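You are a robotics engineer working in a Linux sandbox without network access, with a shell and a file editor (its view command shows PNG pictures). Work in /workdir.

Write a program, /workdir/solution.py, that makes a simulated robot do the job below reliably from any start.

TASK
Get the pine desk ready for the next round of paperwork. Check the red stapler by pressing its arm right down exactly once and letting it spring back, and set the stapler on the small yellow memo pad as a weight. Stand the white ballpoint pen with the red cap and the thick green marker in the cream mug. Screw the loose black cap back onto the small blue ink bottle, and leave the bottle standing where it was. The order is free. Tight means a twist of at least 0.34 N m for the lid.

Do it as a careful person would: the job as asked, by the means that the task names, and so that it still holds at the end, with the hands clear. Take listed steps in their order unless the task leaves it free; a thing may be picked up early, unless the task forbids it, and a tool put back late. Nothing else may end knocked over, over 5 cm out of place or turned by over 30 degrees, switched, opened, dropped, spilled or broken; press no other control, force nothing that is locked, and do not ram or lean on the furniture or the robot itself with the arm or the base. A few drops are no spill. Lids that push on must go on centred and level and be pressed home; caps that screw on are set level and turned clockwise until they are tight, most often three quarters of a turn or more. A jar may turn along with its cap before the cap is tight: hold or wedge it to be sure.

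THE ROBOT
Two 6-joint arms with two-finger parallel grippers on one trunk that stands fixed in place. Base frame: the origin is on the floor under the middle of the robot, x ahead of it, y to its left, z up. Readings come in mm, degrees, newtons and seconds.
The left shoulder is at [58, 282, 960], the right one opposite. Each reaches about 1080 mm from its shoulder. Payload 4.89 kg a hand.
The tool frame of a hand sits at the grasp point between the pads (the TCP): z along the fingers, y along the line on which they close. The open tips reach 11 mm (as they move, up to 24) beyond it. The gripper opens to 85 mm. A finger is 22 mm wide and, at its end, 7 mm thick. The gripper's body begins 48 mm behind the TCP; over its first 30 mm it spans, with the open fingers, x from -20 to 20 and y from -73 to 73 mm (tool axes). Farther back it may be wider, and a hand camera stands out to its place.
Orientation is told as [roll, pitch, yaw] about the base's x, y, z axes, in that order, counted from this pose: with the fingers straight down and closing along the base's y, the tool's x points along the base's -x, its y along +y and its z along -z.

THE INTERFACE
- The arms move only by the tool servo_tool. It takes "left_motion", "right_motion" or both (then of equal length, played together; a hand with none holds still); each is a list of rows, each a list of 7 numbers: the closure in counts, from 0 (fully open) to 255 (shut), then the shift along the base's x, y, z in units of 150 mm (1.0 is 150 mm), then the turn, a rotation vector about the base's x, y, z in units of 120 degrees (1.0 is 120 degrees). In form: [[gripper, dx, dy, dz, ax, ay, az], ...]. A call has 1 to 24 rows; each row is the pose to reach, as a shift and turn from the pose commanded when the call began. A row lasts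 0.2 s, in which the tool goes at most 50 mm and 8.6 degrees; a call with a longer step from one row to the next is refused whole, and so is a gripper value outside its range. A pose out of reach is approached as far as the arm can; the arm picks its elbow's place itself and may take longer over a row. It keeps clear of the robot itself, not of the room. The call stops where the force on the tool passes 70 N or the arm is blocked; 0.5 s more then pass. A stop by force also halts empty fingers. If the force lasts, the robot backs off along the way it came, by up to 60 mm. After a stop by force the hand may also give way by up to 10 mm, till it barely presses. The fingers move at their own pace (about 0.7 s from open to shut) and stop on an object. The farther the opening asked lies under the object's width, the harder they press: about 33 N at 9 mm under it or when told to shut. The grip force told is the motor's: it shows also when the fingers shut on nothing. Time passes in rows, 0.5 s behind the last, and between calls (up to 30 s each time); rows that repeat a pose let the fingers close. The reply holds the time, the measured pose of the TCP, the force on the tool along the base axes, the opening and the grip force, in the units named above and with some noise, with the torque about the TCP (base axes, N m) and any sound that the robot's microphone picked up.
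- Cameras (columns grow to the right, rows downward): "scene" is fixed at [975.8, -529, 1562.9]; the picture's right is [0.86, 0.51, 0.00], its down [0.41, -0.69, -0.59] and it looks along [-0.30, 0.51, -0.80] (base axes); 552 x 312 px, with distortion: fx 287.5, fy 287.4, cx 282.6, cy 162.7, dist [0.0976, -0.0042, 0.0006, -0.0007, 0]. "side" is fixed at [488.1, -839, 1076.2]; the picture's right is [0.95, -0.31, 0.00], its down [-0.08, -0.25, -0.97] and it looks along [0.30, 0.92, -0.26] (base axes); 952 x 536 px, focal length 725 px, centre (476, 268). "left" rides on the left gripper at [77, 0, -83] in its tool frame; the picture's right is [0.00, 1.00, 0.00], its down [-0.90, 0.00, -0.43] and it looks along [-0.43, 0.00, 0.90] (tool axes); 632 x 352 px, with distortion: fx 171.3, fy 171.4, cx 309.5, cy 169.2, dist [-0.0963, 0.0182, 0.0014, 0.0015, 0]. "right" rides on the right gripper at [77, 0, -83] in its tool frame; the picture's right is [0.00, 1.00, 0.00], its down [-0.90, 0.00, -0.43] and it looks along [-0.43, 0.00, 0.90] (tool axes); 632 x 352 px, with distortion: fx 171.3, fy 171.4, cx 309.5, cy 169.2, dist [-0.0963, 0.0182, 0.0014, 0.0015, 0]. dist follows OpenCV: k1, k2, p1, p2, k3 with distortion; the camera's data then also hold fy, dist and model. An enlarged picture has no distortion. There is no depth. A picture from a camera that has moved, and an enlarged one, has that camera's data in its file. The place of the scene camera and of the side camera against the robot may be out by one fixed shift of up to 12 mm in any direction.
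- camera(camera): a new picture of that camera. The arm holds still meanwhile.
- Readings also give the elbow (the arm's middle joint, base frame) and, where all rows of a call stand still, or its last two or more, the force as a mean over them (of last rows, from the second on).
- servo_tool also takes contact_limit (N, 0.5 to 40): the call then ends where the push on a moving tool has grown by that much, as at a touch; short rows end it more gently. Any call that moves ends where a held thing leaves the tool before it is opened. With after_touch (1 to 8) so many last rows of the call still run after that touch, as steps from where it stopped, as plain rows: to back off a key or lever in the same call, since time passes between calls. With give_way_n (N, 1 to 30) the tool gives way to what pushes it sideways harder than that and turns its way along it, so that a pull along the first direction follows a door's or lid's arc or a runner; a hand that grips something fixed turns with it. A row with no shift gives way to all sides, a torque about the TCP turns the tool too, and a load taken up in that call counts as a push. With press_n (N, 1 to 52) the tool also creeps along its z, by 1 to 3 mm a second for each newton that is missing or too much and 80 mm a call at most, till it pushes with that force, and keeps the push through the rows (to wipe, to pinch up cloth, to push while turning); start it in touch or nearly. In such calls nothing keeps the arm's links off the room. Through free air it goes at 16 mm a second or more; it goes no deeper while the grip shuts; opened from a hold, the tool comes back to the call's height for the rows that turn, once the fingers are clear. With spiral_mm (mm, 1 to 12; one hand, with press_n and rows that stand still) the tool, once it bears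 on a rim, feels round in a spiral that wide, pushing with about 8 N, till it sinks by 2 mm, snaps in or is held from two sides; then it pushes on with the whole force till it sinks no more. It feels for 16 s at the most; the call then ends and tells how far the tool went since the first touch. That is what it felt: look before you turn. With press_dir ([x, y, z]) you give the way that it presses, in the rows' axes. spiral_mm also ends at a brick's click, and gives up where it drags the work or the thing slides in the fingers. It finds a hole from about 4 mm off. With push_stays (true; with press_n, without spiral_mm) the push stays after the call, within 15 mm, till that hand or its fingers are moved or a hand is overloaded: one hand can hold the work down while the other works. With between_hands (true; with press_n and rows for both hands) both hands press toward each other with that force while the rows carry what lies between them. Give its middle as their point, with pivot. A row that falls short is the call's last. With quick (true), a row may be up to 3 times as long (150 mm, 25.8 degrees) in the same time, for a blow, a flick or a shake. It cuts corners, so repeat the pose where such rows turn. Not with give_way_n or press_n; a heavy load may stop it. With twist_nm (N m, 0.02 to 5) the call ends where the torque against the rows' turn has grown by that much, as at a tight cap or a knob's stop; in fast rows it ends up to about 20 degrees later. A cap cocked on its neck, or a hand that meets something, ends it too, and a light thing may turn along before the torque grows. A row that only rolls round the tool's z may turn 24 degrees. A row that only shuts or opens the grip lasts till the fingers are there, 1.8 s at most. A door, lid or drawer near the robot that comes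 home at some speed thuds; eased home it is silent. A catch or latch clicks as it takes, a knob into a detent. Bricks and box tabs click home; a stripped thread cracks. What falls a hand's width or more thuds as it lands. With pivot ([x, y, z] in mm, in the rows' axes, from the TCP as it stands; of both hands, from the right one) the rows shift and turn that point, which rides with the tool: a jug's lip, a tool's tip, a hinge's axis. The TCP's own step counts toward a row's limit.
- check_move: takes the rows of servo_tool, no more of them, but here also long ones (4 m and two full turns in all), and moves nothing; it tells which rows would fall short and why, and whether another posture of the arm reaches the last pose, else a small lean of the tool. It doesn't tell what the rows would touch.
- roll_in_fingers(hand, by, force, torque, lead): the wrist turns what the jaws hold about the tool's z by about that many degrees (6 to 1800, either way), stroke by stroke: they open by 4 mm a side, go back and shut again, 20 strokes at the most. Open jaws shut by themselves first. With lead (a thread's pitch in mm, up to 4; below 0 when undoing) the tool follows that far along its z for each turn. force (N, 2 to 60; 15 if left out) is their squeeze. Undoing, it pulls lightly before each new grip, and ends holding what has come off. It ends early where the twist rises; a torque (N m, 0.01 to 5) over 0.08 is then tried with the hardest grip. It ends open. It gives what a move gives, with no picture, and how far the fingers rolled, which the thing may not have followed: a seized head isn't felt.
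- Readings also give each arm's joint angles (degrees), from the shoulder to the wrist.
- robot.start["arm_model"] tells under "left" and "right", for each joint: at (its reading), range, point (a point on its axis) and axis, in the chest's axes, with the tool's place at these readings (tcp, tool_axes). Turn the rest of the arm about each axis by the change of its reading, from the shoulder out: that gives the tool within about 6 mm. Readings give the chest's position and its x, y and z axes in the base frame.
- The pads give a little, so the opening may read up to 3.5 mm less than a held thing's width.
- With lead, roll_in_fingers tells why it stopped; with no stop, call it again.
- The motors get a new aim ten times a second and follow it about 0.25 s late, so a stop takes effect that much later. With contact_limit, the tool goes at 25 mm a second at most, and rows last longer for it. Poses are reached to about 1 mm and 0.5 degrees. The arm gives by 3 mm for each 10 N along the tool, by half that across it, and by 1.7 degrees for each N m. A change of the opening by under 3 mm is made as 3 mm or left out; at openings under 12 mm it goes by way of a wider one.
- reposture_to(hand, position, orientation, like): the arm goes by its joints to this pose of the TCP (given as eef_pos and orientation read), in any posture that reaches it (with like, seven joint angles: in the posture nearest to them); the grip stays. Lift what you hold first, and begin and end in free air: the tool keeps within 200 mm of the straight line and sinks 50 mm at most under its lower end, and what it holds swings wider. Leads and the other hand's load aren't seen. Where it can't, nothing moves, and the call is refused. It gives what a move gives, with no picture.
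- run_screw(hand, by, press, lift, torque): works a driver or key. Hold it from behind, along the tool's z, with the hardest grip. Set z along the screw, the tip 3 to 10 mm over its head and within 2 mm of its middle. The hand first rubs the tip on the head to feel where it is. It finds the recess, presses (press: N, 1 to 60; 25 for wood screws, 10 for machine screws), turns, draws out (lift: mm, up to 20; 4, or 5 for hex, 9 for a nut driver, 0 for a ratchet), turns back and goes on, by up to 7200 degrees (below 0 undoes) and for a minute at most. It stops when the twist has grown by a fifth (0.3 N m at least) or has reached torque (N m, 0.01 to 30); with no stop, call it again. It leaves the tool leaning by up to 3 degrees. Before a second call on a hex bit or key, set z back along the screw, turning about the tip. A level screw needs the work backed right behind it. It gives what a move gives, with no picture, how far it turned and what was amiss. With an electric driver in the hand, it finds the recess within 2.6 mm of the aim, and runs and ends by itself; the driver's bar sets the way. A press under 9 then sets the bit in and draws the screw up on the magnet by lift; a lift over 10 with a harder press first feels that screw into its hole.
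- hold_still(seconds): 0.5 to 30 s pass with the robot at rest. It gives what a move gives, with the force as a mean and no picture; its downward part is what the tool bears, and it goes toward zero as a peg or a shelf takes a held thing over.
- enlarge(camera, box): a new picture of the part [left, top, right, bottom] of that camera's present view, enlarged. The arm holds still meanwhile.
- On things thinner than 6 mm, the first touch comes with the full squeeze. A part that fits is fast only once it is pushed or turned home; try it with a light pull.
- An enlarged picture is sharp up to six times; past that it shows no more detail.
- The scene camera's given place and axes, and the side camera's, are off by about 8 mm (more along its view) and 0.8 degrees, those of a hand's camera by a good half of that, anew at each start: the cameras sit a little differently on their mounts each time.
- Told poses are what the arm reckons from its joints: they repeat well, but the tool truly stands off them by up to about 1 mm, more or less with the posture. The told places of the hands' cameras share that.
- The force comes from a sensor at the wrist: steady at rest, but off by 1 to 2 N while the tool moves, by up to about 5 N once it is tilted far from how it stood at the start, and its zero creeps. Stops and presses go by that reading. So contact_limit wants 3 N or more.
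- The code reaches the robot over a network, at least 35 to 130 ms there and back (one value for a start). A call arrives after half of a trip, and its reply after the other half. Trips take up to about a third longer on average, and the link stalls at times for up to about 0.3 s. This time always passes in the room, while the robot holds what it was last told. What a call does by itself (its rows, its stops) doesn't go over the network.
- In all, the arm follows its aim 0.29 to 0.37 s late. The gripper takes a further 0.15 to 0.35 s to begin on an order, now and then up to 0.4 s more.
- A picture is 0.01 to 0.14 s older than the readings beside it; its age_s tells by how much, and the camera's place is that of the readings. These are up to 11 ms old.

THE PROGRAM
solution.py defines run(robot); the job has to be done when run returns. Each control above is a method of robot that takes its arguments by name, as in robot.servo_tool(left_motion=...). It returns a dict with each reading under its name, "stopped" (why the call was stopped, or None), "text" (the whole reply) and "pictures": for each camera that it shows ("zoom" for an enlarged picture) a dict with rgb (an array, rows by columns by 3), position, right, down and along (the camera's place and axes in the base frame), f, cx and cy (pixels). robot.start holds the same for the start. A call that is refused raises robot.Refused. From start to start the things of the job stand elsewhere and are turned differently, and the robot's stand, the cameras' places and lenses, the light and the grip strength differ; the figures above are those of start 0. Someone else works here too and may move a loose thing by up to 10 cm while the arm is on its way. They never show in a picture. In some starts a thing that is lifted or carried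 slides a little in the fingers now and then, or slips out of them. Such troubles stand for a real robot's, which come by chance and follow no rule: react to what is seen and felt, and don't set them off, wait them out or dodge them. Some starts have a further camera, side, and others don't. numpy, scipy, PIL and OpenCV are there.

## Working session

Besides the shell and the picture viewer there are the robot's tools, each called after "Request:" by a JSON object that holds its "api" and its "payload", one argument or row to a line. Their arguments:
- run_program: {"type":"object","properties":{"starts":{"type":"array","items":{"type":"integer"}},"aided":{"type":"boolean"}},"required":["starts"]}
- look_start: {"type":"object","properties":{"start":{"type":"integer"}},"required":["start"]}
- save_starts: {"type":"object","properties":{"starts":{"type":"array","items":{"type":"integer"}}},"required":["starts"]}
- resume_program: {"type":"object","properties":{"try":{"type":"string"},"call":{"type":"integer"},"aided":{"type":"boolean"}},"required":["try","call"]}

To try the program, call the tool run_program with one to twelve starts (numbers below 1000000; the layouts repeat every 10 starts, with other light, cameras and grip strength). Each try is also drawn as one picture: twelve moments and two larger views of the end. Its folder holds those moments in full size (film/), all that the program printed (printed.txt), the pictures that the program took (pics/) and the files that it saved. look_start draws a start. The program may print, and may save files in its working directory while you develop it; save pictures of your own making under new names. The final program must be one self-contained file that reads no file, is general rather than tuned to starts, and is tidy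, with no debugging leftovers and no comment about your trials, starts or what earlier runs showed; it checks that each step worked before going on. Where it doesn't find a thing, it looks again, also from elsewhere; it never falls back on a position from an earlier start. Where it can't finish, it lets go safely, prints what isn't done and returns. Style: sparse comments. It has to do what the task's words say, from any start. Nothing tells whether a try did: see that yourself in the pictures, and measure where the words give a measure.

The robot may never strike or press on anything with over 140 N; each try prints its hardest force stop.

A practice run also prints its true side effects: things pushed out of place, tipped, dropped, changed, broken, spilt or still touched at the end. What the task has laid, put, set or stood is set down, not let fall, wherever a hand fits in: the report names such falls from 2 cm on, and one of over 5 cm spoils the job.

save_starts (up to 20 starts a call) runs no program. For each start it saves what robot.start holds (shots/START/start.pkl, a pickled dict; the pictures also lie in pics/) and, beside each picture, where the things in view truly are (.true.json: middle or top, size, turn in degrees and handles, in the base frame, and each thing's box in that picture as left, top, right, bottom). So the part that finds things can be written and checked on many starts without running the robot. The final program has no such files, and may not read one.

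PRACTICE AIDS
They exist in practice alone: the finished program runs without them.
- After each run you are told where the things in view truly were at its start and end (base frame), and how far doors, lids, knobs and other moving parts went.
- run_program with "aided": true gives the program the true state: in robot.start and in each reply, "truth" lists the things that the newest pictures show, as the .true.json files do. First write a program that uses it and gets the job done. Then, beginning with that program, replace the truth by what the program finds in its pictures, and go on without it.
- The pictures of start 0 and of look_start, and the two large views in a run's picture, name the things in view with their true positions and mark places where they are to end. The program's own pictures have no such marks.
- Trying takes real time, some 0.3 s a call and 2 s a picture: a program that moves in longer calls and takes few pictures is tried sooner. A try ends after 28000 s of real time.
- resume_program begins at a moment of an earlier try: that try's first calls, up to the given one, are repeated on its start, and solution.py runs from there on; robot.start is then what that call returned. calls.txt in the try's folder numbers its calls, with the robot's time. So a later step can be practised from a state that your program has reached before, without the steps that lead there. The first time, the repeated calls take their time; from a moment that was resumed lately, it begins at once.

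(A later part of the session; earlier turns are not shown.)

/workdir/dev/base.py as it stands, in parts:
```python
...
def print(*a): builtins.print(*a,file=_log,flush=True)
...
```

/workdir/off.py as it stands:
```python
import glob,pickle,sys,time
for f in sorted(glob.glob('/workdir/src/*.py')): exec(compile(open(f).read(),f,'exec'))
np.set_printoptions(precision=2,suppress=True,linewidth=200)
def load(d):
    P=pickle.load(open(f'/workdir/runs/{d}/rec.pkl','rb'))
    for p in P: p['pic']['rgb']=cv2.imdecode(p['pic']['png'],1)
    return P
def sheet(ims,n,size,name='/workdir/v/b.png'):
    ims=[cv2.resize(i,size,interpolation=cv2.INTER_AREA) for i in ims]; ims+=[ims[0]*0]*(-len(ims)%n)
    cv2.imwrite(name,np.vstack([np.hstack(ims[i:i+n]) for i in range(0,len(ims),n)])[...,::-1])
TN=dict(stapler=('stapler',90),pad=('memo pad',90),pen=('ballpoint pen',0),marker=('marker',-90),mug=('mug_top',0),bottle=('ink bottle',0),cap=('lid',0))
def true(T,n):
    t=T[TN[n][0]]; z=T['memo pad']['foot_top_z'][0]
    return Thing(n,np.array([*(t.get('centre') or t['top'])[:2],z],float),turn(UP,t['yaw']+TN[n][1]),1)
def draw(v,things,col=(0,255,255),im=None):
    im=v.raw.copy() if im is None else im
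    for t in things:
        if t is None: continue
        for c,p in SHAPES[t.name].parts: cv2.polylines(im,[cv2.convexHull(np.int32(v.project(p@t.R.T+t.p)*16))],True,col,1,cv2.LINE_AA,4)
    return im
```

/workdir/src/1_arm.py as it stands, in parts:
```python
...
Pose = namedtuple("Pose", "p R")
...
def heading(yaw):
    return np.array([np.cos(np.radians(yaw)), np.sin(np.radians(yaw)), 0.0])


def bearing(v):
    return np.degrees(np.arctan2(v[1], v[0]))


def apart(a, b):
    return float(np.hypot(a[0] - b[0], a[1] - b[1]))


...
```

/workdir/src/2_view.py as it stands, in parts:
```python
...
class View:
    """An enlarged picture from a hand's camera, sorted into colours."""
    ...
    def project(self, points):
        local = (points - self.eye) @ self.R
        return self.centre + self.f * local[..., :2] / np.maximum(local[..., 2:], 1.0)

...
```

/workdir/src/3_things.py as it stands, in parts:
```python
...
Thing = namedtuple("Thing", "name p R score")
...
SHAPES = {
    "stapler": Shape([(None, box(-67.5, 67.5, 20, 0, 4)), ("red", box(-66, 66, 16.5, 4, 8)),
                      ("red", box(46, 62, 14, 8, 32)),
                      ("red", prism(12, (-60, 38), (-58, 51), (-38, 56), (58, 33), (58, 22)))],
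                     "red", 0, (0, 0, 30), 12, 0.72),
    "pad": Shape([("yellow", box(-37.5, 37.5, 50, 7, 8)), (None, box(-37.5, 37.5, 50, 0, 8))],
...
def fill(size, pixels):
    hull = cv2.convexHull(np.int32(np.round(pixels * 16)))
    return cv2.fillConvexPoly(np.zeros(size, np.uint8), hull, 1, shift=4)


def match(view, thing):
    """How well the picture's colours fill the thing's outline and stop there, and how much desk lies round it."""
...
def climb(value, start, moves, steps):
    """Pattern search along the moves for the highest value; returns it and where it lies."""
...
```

View /workdir/v/b.png

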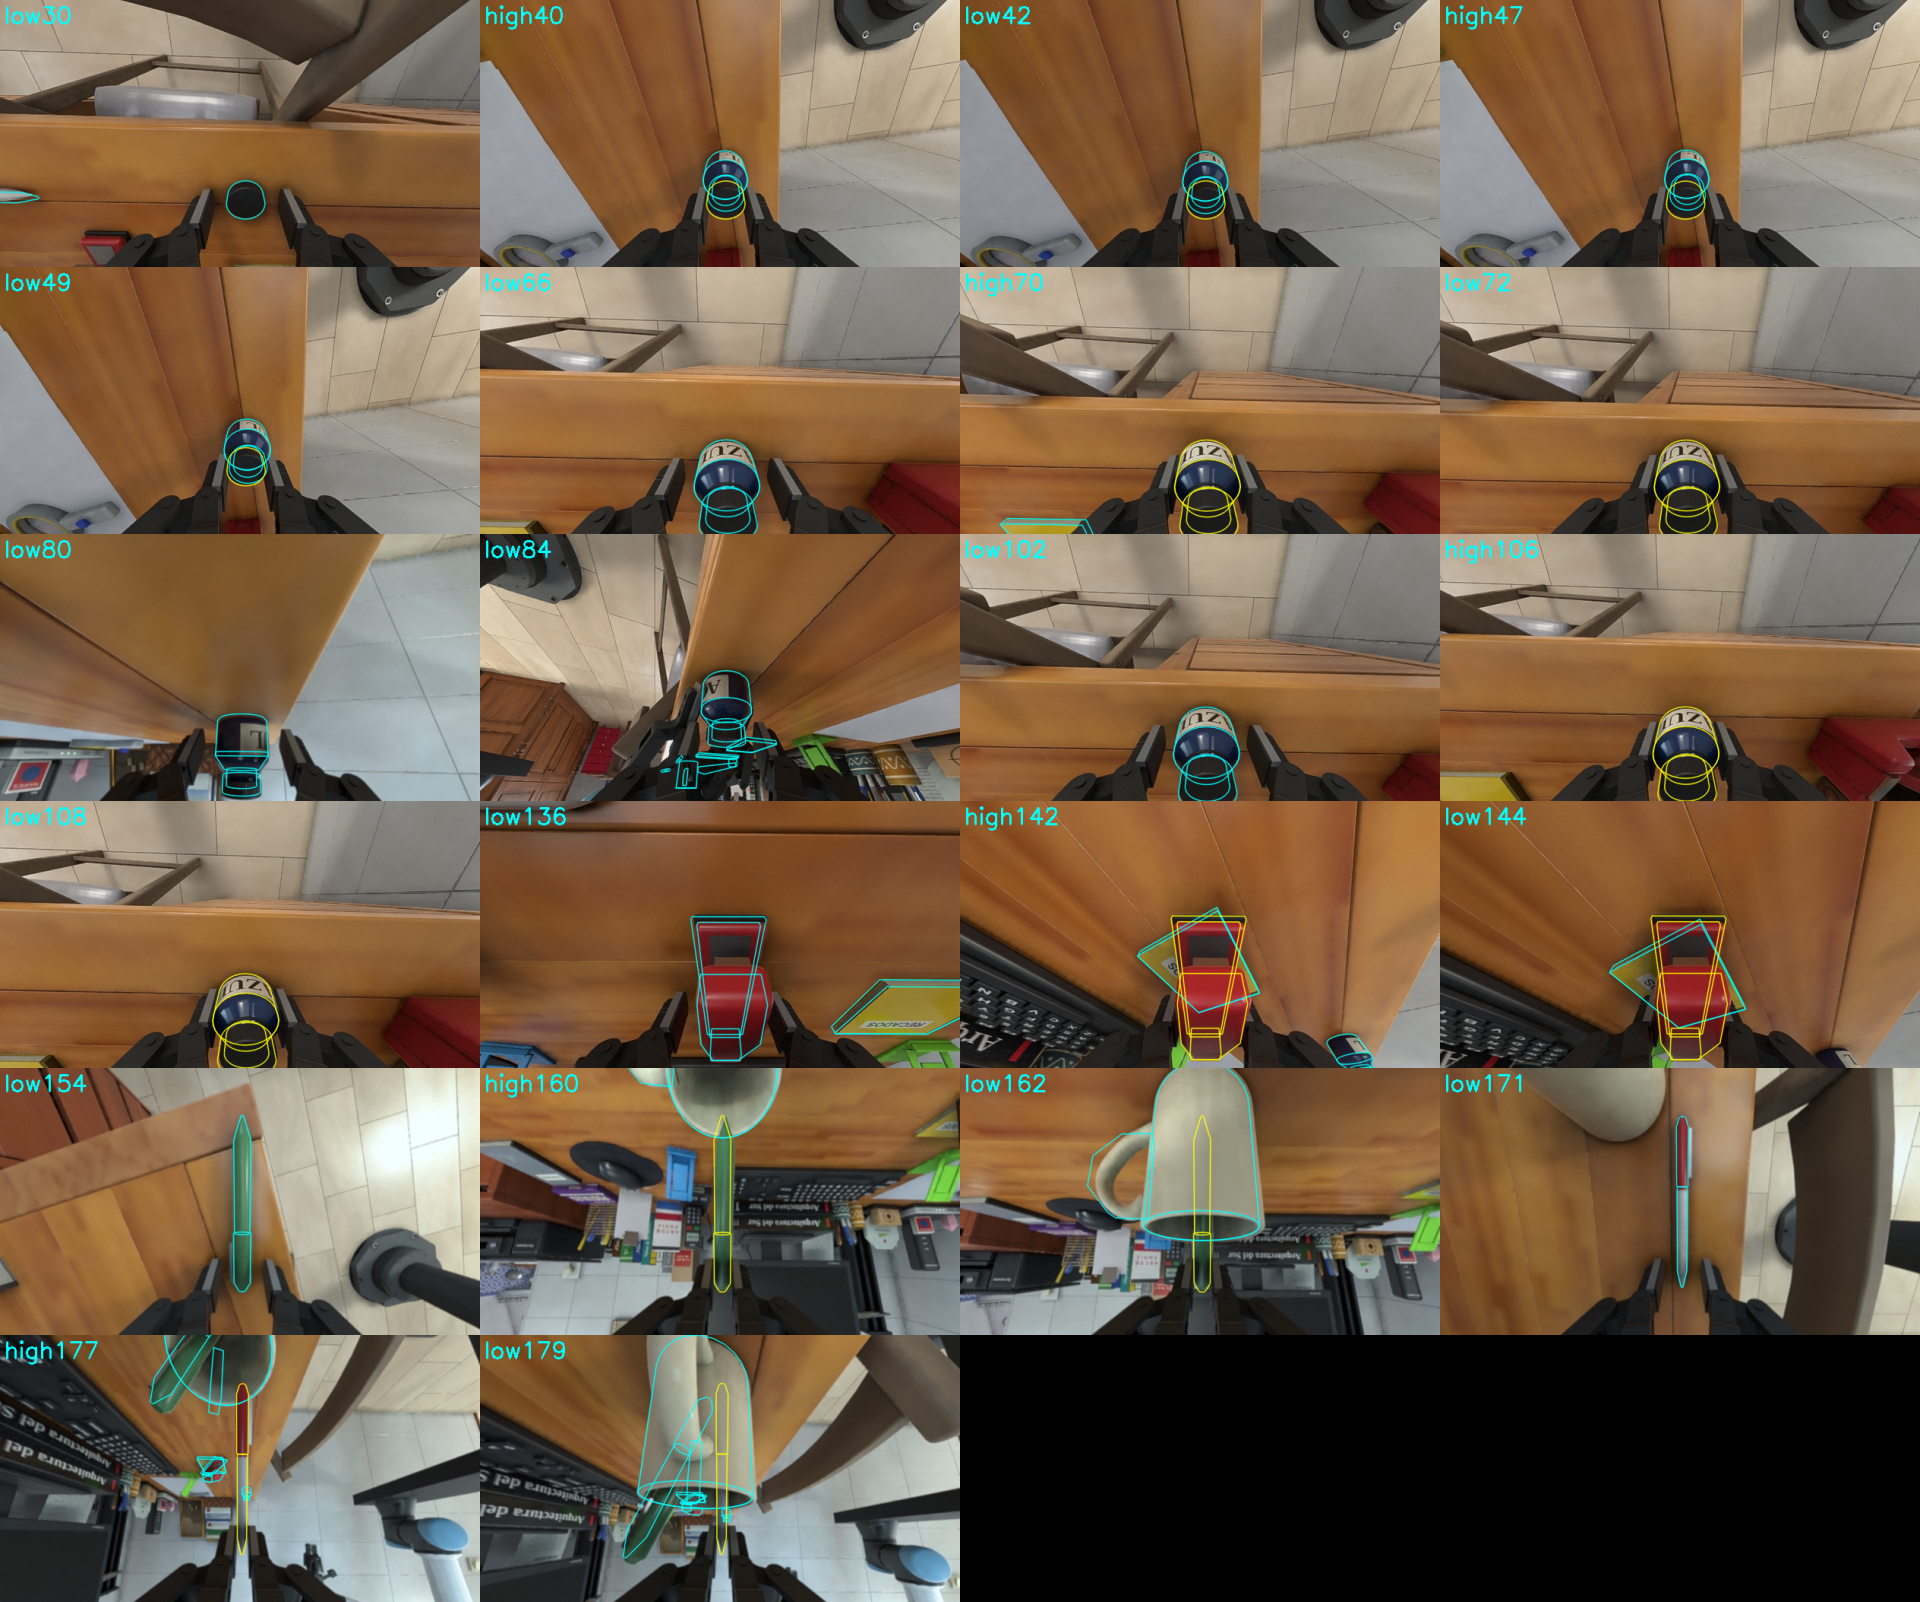

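```bash
cd /workdir && grep -E "seat|stroke" runs/013_start4/log.txt | sed -E "s/'//g; s/\.0\b//g; s/ +/ /g; s/foot_top_z/z/g; s/centre/c/g" | cut -c1-260; cat > t9.py <<'E'
from off import *
def filled(view,thing):
    size=view.raw.shape[:2]; whole=np.zeros(size,bool); fit=whole.copy()
    for colour,points in SHAPES[thing.name].parts:
        if colour:
            inside=fill(size,view.project(points@thing.R.T+thing.p))>0
            whole|=inside; fit|=inside&(view.masks[colour]|view.masks['dark'])
    return fit.sum()/max(whole.sum(),1)
import collections
R=collections.defaultdict(list)
for s in range(2,10):
  for p in load(f'013_start{s}'):
    if p['tag']=='low':
        v=View(p['pic'],p['mount'],p['gain']); th=[Thing(*t) for t in p['things'].values()]
        pose=Pose(*p['pose'])
        if p['load'] and p['load'][0]=='bottle': continue
        t=min([t for t in th if t.R[2,2]>.99],key=lambda t:apart(t.p,pose.p))
        mv=[max(filled(v,t._replace(p=t.p+d*heading(a))) for a in bearing(t.R[:,0])+np.arange(0,360,45)) for d in(15,30,50)]
        R[t.name,p['load'] and p['load'][0]].append((s,p['n'],filled(v,t),*mv))
for k,r in R.items():
    print(k,' '.join(f"{a[0]}:{a[1]}={a[2]:.2f}" for a in r)); print('   moved max',np.array(r)[:,3:].max(0),'median',np.median(np.array(r)[:,3:],axis=0))
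E
python3 t9.py
```

```text
[42 76] seat [0. 0. 0.] True [ 0.1 -0.4 4.8] [-0.2 -0.2 0.8] {c: [801, 389, 807], yaw: -19, tilt: 0, z: [801, 813]} {c: [802, 390, 775], yaw: -75, tilt: 0, z: [748, 802]}
[49 82] seat [2. 0. 0.] True [1.7 0.1 0.3] [-0.5 0. 1. ] {c: [803, 390, 803], yaw: -18, tilt: 0, z: [797, 808]} {c: [803, 390, 775], yaw: -75, tilt: 0, z: [748, 802]}
[51 88] stroke 1.1 [ 0.6 -1.6 7.2] [7. 8. 4.] {c: [804, 389, 801], yaw: -128, tilt: 0, z: [796, 807]} {c: [804, 389, 775], yaw: -83, tilt: 0, z: [748, 802]}
[57 101] stroke 2.5 [-1. -1.2 7.2] [4. 0. 4.] {c: [803, 389, 800], yaw: 122, tilt: 0, z: [795, 806]} {c: [803, 389, 775], yaw: -87, tilt: 0, z: [748, 802]}
('cap', None) 2:30=0.92 3:30=0.94 4:30=0.94 5:30=0.93 6:30=0.94 7:30=0.93 8:30=0.94 9:30=0.95
   moved max [0.65 0.66 0.8 ] median [0.56 0.36 0.54]
('bottle', 'cap') 2:39=0.94 2:46=0.94 3:42=0.98 4:42=0.95 4:49=0.94 5:42=0.98 6:42=0.96 6:46=0.96 6:52=0.96 6:59=0.96 7:39=0.95 7:43=0.95 7:47=0.95 7:54=0.97 8:42=0.94 9:42=0.96 9:49=0.96 9:56=0.96 9:63=0.96
   moved max [0.99 0.84 0.78] median [0.96 0.81 0.77]
('bottle', None) 2:63=0.94 2:77=0.98 2:81=0.96 2:100=0.95 3:60=0.99 3:64=0.99 4:66=0.95 4:80=0.98 4:84=0.98 4:102=0.98 5:60=0.97 5:64=0.95 6:76=0.98 6:90=0.99 6:94=0.98 6:116=0.97 7:71=0.98 7:85=0.99 7:89=1.00 7:112=0.99 8:59=0.98 8:73=0.94 8:77=0.99 8:96=0.96 9:80=0.98 9:94=0.98 9:98=0.99 9:117=0.97
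   moved max [1. 1. 1.] median [0.97 0.96 0.97]
('marker', None) 2:189=0.95 3:126=0.99 4:154=0.97 5:119=0.98 6:167=0.97 7:166=0.00 7:182=0.99 8:149=0.95 9:211=0.96
   moved max [0.93 0.84 0.78] median [0.91 0.81 0.7 ]
('mug', 'marker') 2:197=0.90 3:134=0.99 4:162=0.91 5:127=0.95 6:175=0.97 7:190=0.90 8:157=0.91 9:220=0.90
   moved max [1. 1. 1.] median [0.92 0.94 0.95]
('pen', None) 2:206=0.94 3:143=0.95 4:171=0.94 5:136=0.86 6:184=0.91 7:199=0.93 8:166=0.94 9:229=0.93
   moved max [0.81 0.6  0.3 ] median [0.77 0.56 0.28]
('mug', 'pen') 2:214=0.91 3:151=0.99 4:179=0.99 5:144=0.98 6:192=0.99 7:207=0.92 8:174=0.91 9:237=0.98
   moved max [1. 1. 1.] median [1.   1.   0.99]
('stapler', None) 3:109=0.93 4:136=0.95 5:101=0.98 6:149=0.96 7:148=0.98 8:131=0.96 9:150=0.96 9:169=0.65 9:183=0.65 9:197=0.29
   moved max [0.96 0.97 0.99] median [0.93 0.94 0.96]
('pad', 'stapler') 3:117=0.48 4:144=0.33 5:109=0.30 6:157=0.39 7:156=0.32 8:139=0.30
   moved max [0.43 0.35 0.41] median [0.3  0.3  0.34]
('pen', 'stapler') 9:157=0.96
   moved max [0.99 0.98 0.99] median [0.99 0.98 0.99]
```

```bash
cd /workdir && for s in 2 6 7 9; do echo == $s; grep -E "seat|shut cap|inspect.*(cap|bottle)" runs/013_start$s/log.txt | head -7| sed -E "s/'//g; s/\.0\b//g; s/ +/ /g; s/foot_top_z/z/g; s/centre/c/g; s/yaw: -?[0-9]+, //g" | cut -c1-200; done; sed -i 's/^import collections/import collections\nfilled=lambda v,t:match(v,t)[0]/' t9.py; python3 t9.py
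```

```text
== 2
[27 60] inspect l [830 114 827] y0 t-0 cap [ 0.8 -0. 0.9] 0 s0.89 cpu0.1
[31 65] shut cap l [810 114 770] y0 t-0 29.6 [ 0.6 -0.1 0.8] (24.7, 0)
[34 72] inspect l [916 424 837] y80 t-0 bottle [ 0.1 -0.1 0.9] 0 s0.95 cpu0.3
[39 77] seat [0. 0. 0.] True [0.1 0.1 4.9] [ 0.1 -0.8 1.5] {c: [897, 384, 803], tilt: 0, z: [797, 809]} {c: [898, 385, 771], tilt: 0, z: [744, 798]}
[46 84] seat [2. 0. 0.] True [1.9 0.5 0.3] [-0.1 -1.1 0.9] {c: [899, 385, 799], tilt: 0, z: [793, 804]} {c: [899, 385, 771], tilt: 0, z: [744, 798]}
[52 98] shut cap l [899 385 818] y80 t-0 29.6 [ 0.1 -0.8 0.6] (24.5, 0)
[60 111] inspect l [920 385 874] y0 t-0 bottle [0.1 0.4 0.9] 0 s0.95 cpu0.1
== 6
[27 55] inspect l [834 108 840] y0 t-0 cap [ 0.8 -0.1 -0.2] 0 s0.89 cpu0.1
[31 60] shut cap l [814 108 784] y0 t-0 29.5 [ 0.6 -0.3 -0.4] (33.8, 0.1)
[34 65] inspect l [947 392 881] y60 t0 bottle [ 0.1 -0.1 -0.2] 0 s0.97 cpu0.1
[42 73] seat [0. 0. 0.] True [-0.3 -0. 5.1] [-0.2 -0.2 -0.2] {c: [945, 351, 817], tilt: 0, z: [812, 823]} {c: [946, 352, 785], tilt: 0, z: [759, 812]}
[46 76] seat [2. 0. 0.] True [2. 0.1 5.1] [-0.1 -0.7 0.4] {c: [948, 351, 817], tilt: 0, z: [812, 823]} {c: [946, 352, 785], tilt: 0, z: [759, 812]}
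[52 80] seat [1. 1.7 0. ] True [0.8 1.6 5. ] [0.3 0.1 0. ] {c: [947, 353, 817], tilt: 0, z: [812, 823]} {c: [946, 352, 785], tilt: 0, z: [759, 812]}
[59 86] seat [-1. 1.7 0. ] True [-0.9 1.4 0.7] [-0.5 -0.6 -0.3] {c: [945, 352, 813], tilt: 1, z: [807, 819]} {c: [945, 352, 786], tilt: 0, z: [759, 812]}
== 7
[27 56] inspect l [789 96 797] y-30 t-0 cap [-0.1 0.2 0.7] 0 s0.91 cpu0.1
[31 61] shut cap l [749 96 770] y-30 t-0 29.6 [ 0. -0.1 0.5] (26.3, 0)
[34 66] inspect l [769 399 868] y30 t-0 bottle [-0.5 0.3 0.7] -0 s0.95 cpu0.1
[39 70] seat [0. 0. 0.] True [-0.3 -0. 4.7] [-0.1 0.3 0.4] {c: [749, 379, 804], tilt: 0, z: [798, 809]} {c: [749, 379, 772], tilt: 0, z: [745, 798]}
[43 73] seat [2. 0. 0.] True [ 1.8 -0.2 5.1] [-0.3 -0.1 1.1] {c: [751, 378, 804], tilt: 0, z: [798, 809]} {c: [749, 379, 772], tilt: 0, z: [745, 798]}
[47 75] seat [1. 1.7 0. ] True [0.8 1.9 4.7] [ 0.1 -0.1 1.1] {c: [750, 380, 804], tilt: 1, z: [798, 810]} {c: [749, 379, 772], tilt: 0, z: [745, 798]}
[54 82] seat [-1. 1.7 0. ] True [-0.9 1.3 0.8] [-0.2 -0.5 1.2] {c: [748, 380, 799], tilt: 1, z: [794, 805]} {c: [748, 379, 772], tilt: 1, z: [745, 799]}
== 9
[27 58] inspect l [794 158 838] y0 t-0 cap [-0.1 0.6 0.4] 0 s0.91 cpu0.1
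[31 63] shut cap l [774 160 781] y0 t-0 29.5 [0. 0.1 0.3] (31.9, 0)
[34 70] inspect l [907 454 849] y80 t-0 bottle [-0.3 -0.7 0.4] 0 s0.98 cpu0.3
[42 78] seat [0. 0. 0.] True [ 0.6 -0.6 4.7] [-0.1 -0.1 0.4] {c: [888, 411, 815], tilt: 0, z: [809, 820]} {c: [887, 413, 783], tilt: 0, z: [756, 809]}
[49 84] seat [2. 0. 0.] True [ 2.3 -0.7 4.7] [0. 0.2 0.4] {c: [889, 411, 815], tilt: 0, z: [809, 820]} {c: [887, 413, 783], tilt: 0, z: [756, 809]}
[56 90] seat [1. 1.7 0. ] True [0.6 2.4 4.8] [ 0.1 -0.1 0.9] {c: [888, 414, 815], tilt: 0, z: [809, 820]} {c: [887, 413, 783], tilt: 0, z: [756, 809]}
[63 97] seat [-1. 1.7 0. ] True [-1.5 1. 0. ] [0.4 0.1 0.4] {c: [886, 413, 810], tilt: 0, z: [805, 816]} {c: [886, 413, 783], tilt: 0, z: [756, 810]}
('cap', None) 2:30=0.88 3:30=0.88 4:30=0.92 5:30=0.88 6:30=0.91 7:30=0.84 8:30=0.92 9:30=0.92
   moved max [0.4  0.43 0.54] median [0.38 0.26 0.35]
('bottle', 'cap') 2:39=0.75 2:46=0.78 3:42=0.78 4:42=0.73 4:49=0.75 5:42=0.78 6:42=0.77 6:46=0.76 6:52=0.75 6:59=0.80 7:39=0.75 7:43=0.74 7:47=0.75 7:54=0.81 8:42=0.75 9:42=0.73 9:49=0.74 9:56=0.72 9:63=0.75
   moved max [0.68 0.56 0.55] median [0.66 0.52 0.5 ]
('bottle', None) 2:63=0.91 2:77=0.68 2:81=0.63 2:100=0.92 3:60=0.66 3:64=0.65 4:66=0.92 4:80=0.64 4:84=0.67 4:102=0.94 5:60=0.64 5:64=0.62 6:76=0.87 6:90=0.64 6:94=0.67 6:116=0.90 7:71=0.95 7:85=0.58 7:89=0.66 7:112=0.90 8:59=0.66 8:73=0.66 8:77=0.67 8:96=0.92 9:80=0.95 9:94=0.67 9:98=0.67 9:117=0.92
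   moved max [0.76 0.65 0.56] median [0.62 0.52 0.46]
('marker', None) 2:189=0.78 3:126=0.94 4:154=0.93 5:119=0.90 6:167=0.82 7:166=0.00 7:182=0.92 8:149=0.86 9:211=0.91
   moved max [0.8  0.71 0.58] median [0.75 0.68 0.57]
('mug', 'marker') 2:197=0.70 3:134=0.75 4:162=0.68 5:127=0.81 6:175=0.65 7:190=0.67 8:157=0.70 9:220=0.70
   moved max [0.73 0.6  0.48] median [0.66 0.53 0.45]
('pen', None) 2:206=0.74 3:143=0.74 4:171=0.77 5:136=0.70 6:184=0.71 7:199=0.79 8:166=0.83 9:229=0.79
   moved max [0.63 0.42 0.1 ] median [0.58 0.39 0.08]
('mug', 'pen') 2:214=0.71 3:151=0.75 4:179=0.70 5:144=0.70 6:192=0.71 7:207=0.71 8:174=0.70 9:237=0.74
   moved max [0.71 0.58 0.54] median [0.65 0.54 0.45]
('stapler', None) 3:109=0.72 4:136=0.80 5:101=0.86 6:149=0.82 7:148=0.87 8:131=0.82 9:150=0.81 9:169=0.53 9:183=0.52 9:197=0.23
   moved max [0.79 0.74 0.64] median [0.69 0.69 0.6 ]
('pad', 'stapler') 3:117=0.30 4:144=0.17 5:109=0.18 6:157=0.29 7:156=0.20 8:139=0.17
   moved max [0.24 0.18 0.19] median [0.16 0.15 0.12]
('pen', 'stapler') 9:157=0.00
   moved max [0. 0. 0.] median [0. 0. 0.]
```

```bash
cd /workdir && cat > t9.py <<'E'
from off import *
import collections
def drift(v,t):
    s,p=climb(lambda p:match(v,t._replace(p=p))[0],t.p,t.R.T[:2],(8,4,2))
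    return s,apart(p,t.p),s-match(v,t)[0]
R=collections.defaultdict(list)
for s in range(2,10):
  for p in load(f'013_start{s}'):
    if p['tag']=='low':
        v=View(p['pic'],p['mount'],p['gain']); th=[Thing(*t) for t in p['things'].values()]
        pose=Pose(*p['pose'])
        if p['load'] and p['load'][0] in('bottle','stapler'): continue
        t=min([t for t in th if t.R[2,2]>.99],key=lambda t:apart(t.p,pose.p))
        mv=[np.mean([(lambda r:r[0]>.55 and r[1]<7)(drift(v,t._replace(p=t.p+d*heading(a)))) for a in bearing(t.R[:,0])+np.arange(0,360,45)]) for d in(15,30,50)]
        R[t.name,p['load'] and p['load'][0],bool(pose.R[2,2]<-.9)].append((s,p['n'],*drift(v,t),*mv))
for k,r in R.items():
    print(k,' '.join(f"{a[0]}:{a[2]:.2f}/{a[3]:.0f}/{a[4]:.2f}" for a in r)); print('   moved pass',np.array(r)[:,5:].mean(0))
E
time python3 t9.py
```

```text
('cap', None, True) 2:0.88/0/0.00 3:0.88/0/0.00 4:0.92/0/0.00 5:0.88/0/0.00 6:0.91/0/0.00 7:0.84/0/0.00 8:0.92/0/0.00 9:0.92/0/0.00
   moved pass [0. 0. 0.]
('bottle', 'cap', True) 2:0.78/2/0.04 2:0.78/2/0.00 3:0.78/0/0.00 4:0.78/4/0.05 4:0.79/3/0.04 5:0.78/0/0.00 6:0.78/2/0.01 6:0.77/4/0.02 6:0.76/7/0.02 6:0.80/2/0.00 7:0.77/4/0.02 7:0.76/4/0.02 7:0.77/4/0.03 7:0.81/0/0.00 8:0.78/3/0.03 9:0.75/4/0.02 9:0.76/4/0.02 9:0.76/6/0.03 9:0.77/2/0.02
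   moved pass [0.   0.   0.01]
('bottle', None, True) 2:0.91/0/0.00 2:0.92/0/0.00 4:0.92/0/0.00 4:0.94/0/0.00 6:0.87/0/0.00 6:0.90/0/0.00 7:0.95/0/0.00 7:0.90/0/0.00 8:0.66/0/0.00 8:0.92/0/0.00 9:0.95/0/0.00 9:0.92/0/0.00
   moved pass [0. 0. 0.]
('bottle', None, False) 2:0.71/6/0.03 2:0.63/0/0.00 3:0.68/4/0.02 3:0.66/2/0.01 4:0.67/6/0.03 4:0.67/0/0.00 5:0.65/2/0.01 5:0.63/3/0.01 6:0.68/6/0.04 6:0.67/2/0.00 7:0.60/4/0.02 7:0.66/0/0.00 8:0.66/2/0.00 8:0.68/2/0.01 9:0.70/8/0.03 9:0.68/2/0.01
   moved pass [0.02 0.01 0.02]
('marker', None, True) 2:0.92/3/0.14 3:0.94/0/0.00 4:0.93/0/0.00 6:0.85/2/0.03 7:0.00/0/0.00 7:0.92/0/0.00 8:0.86/0/0.00 9:0.91/0/0.00
   moved pass [0. 0. 0.]
('mug', 'marker', False) 2:0.73/4/0.03 3:0.78/3/0.03 4:0.73/6/0.04 5:0.82/2/0.01 6:0.71/6/0.06 7:0.72/4/0.04 8:0.71/2/0.01 9:0.70/2/0.00
   moved pass [0.   0.02 0.  ]
('pen', None, True) 2:0.74/0/0.00 3:0.74/0/0.00 4:0.77/0/0.00 5:0.71/3/0.01 6:0.71/0/0.00 7:0.79/0/0.00 8:0.83/0/0.00 9:0.79/0/0.00
   moved pass [0. 0. 0.]
('mug', 'pen', False) 2:0.71/2/0.01 3:0.75/0/0.00 4:0.75/6/0.05 5:0.73/4/0.03 6:0.73/2/0.01 7:0.72/4/0.01 8:0.70/2/0.00 9:0.74/0/0.00
   moved pass [0.   0.03 0.  ]
('stapler', None, True) 3:0.72/0/0.00 4:0.80/0/0.00 5:0.86/0/0.00 6:0.82/0/0.00 7:0.87/0/0.00 8:0.85/2/0.03 9:0.81/0/0.00 9:0.68/13/0.15 9:0.67/13/0.15 9:0.63/45/0.40
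   moved pass [0.07 0.04 0.01]
('marker', None, False) 5:0.90/0/0.00
   moved pass [0. 0. 0.]
real	0m26.819s
user	0m26.463s
sys	0m0.480s
```

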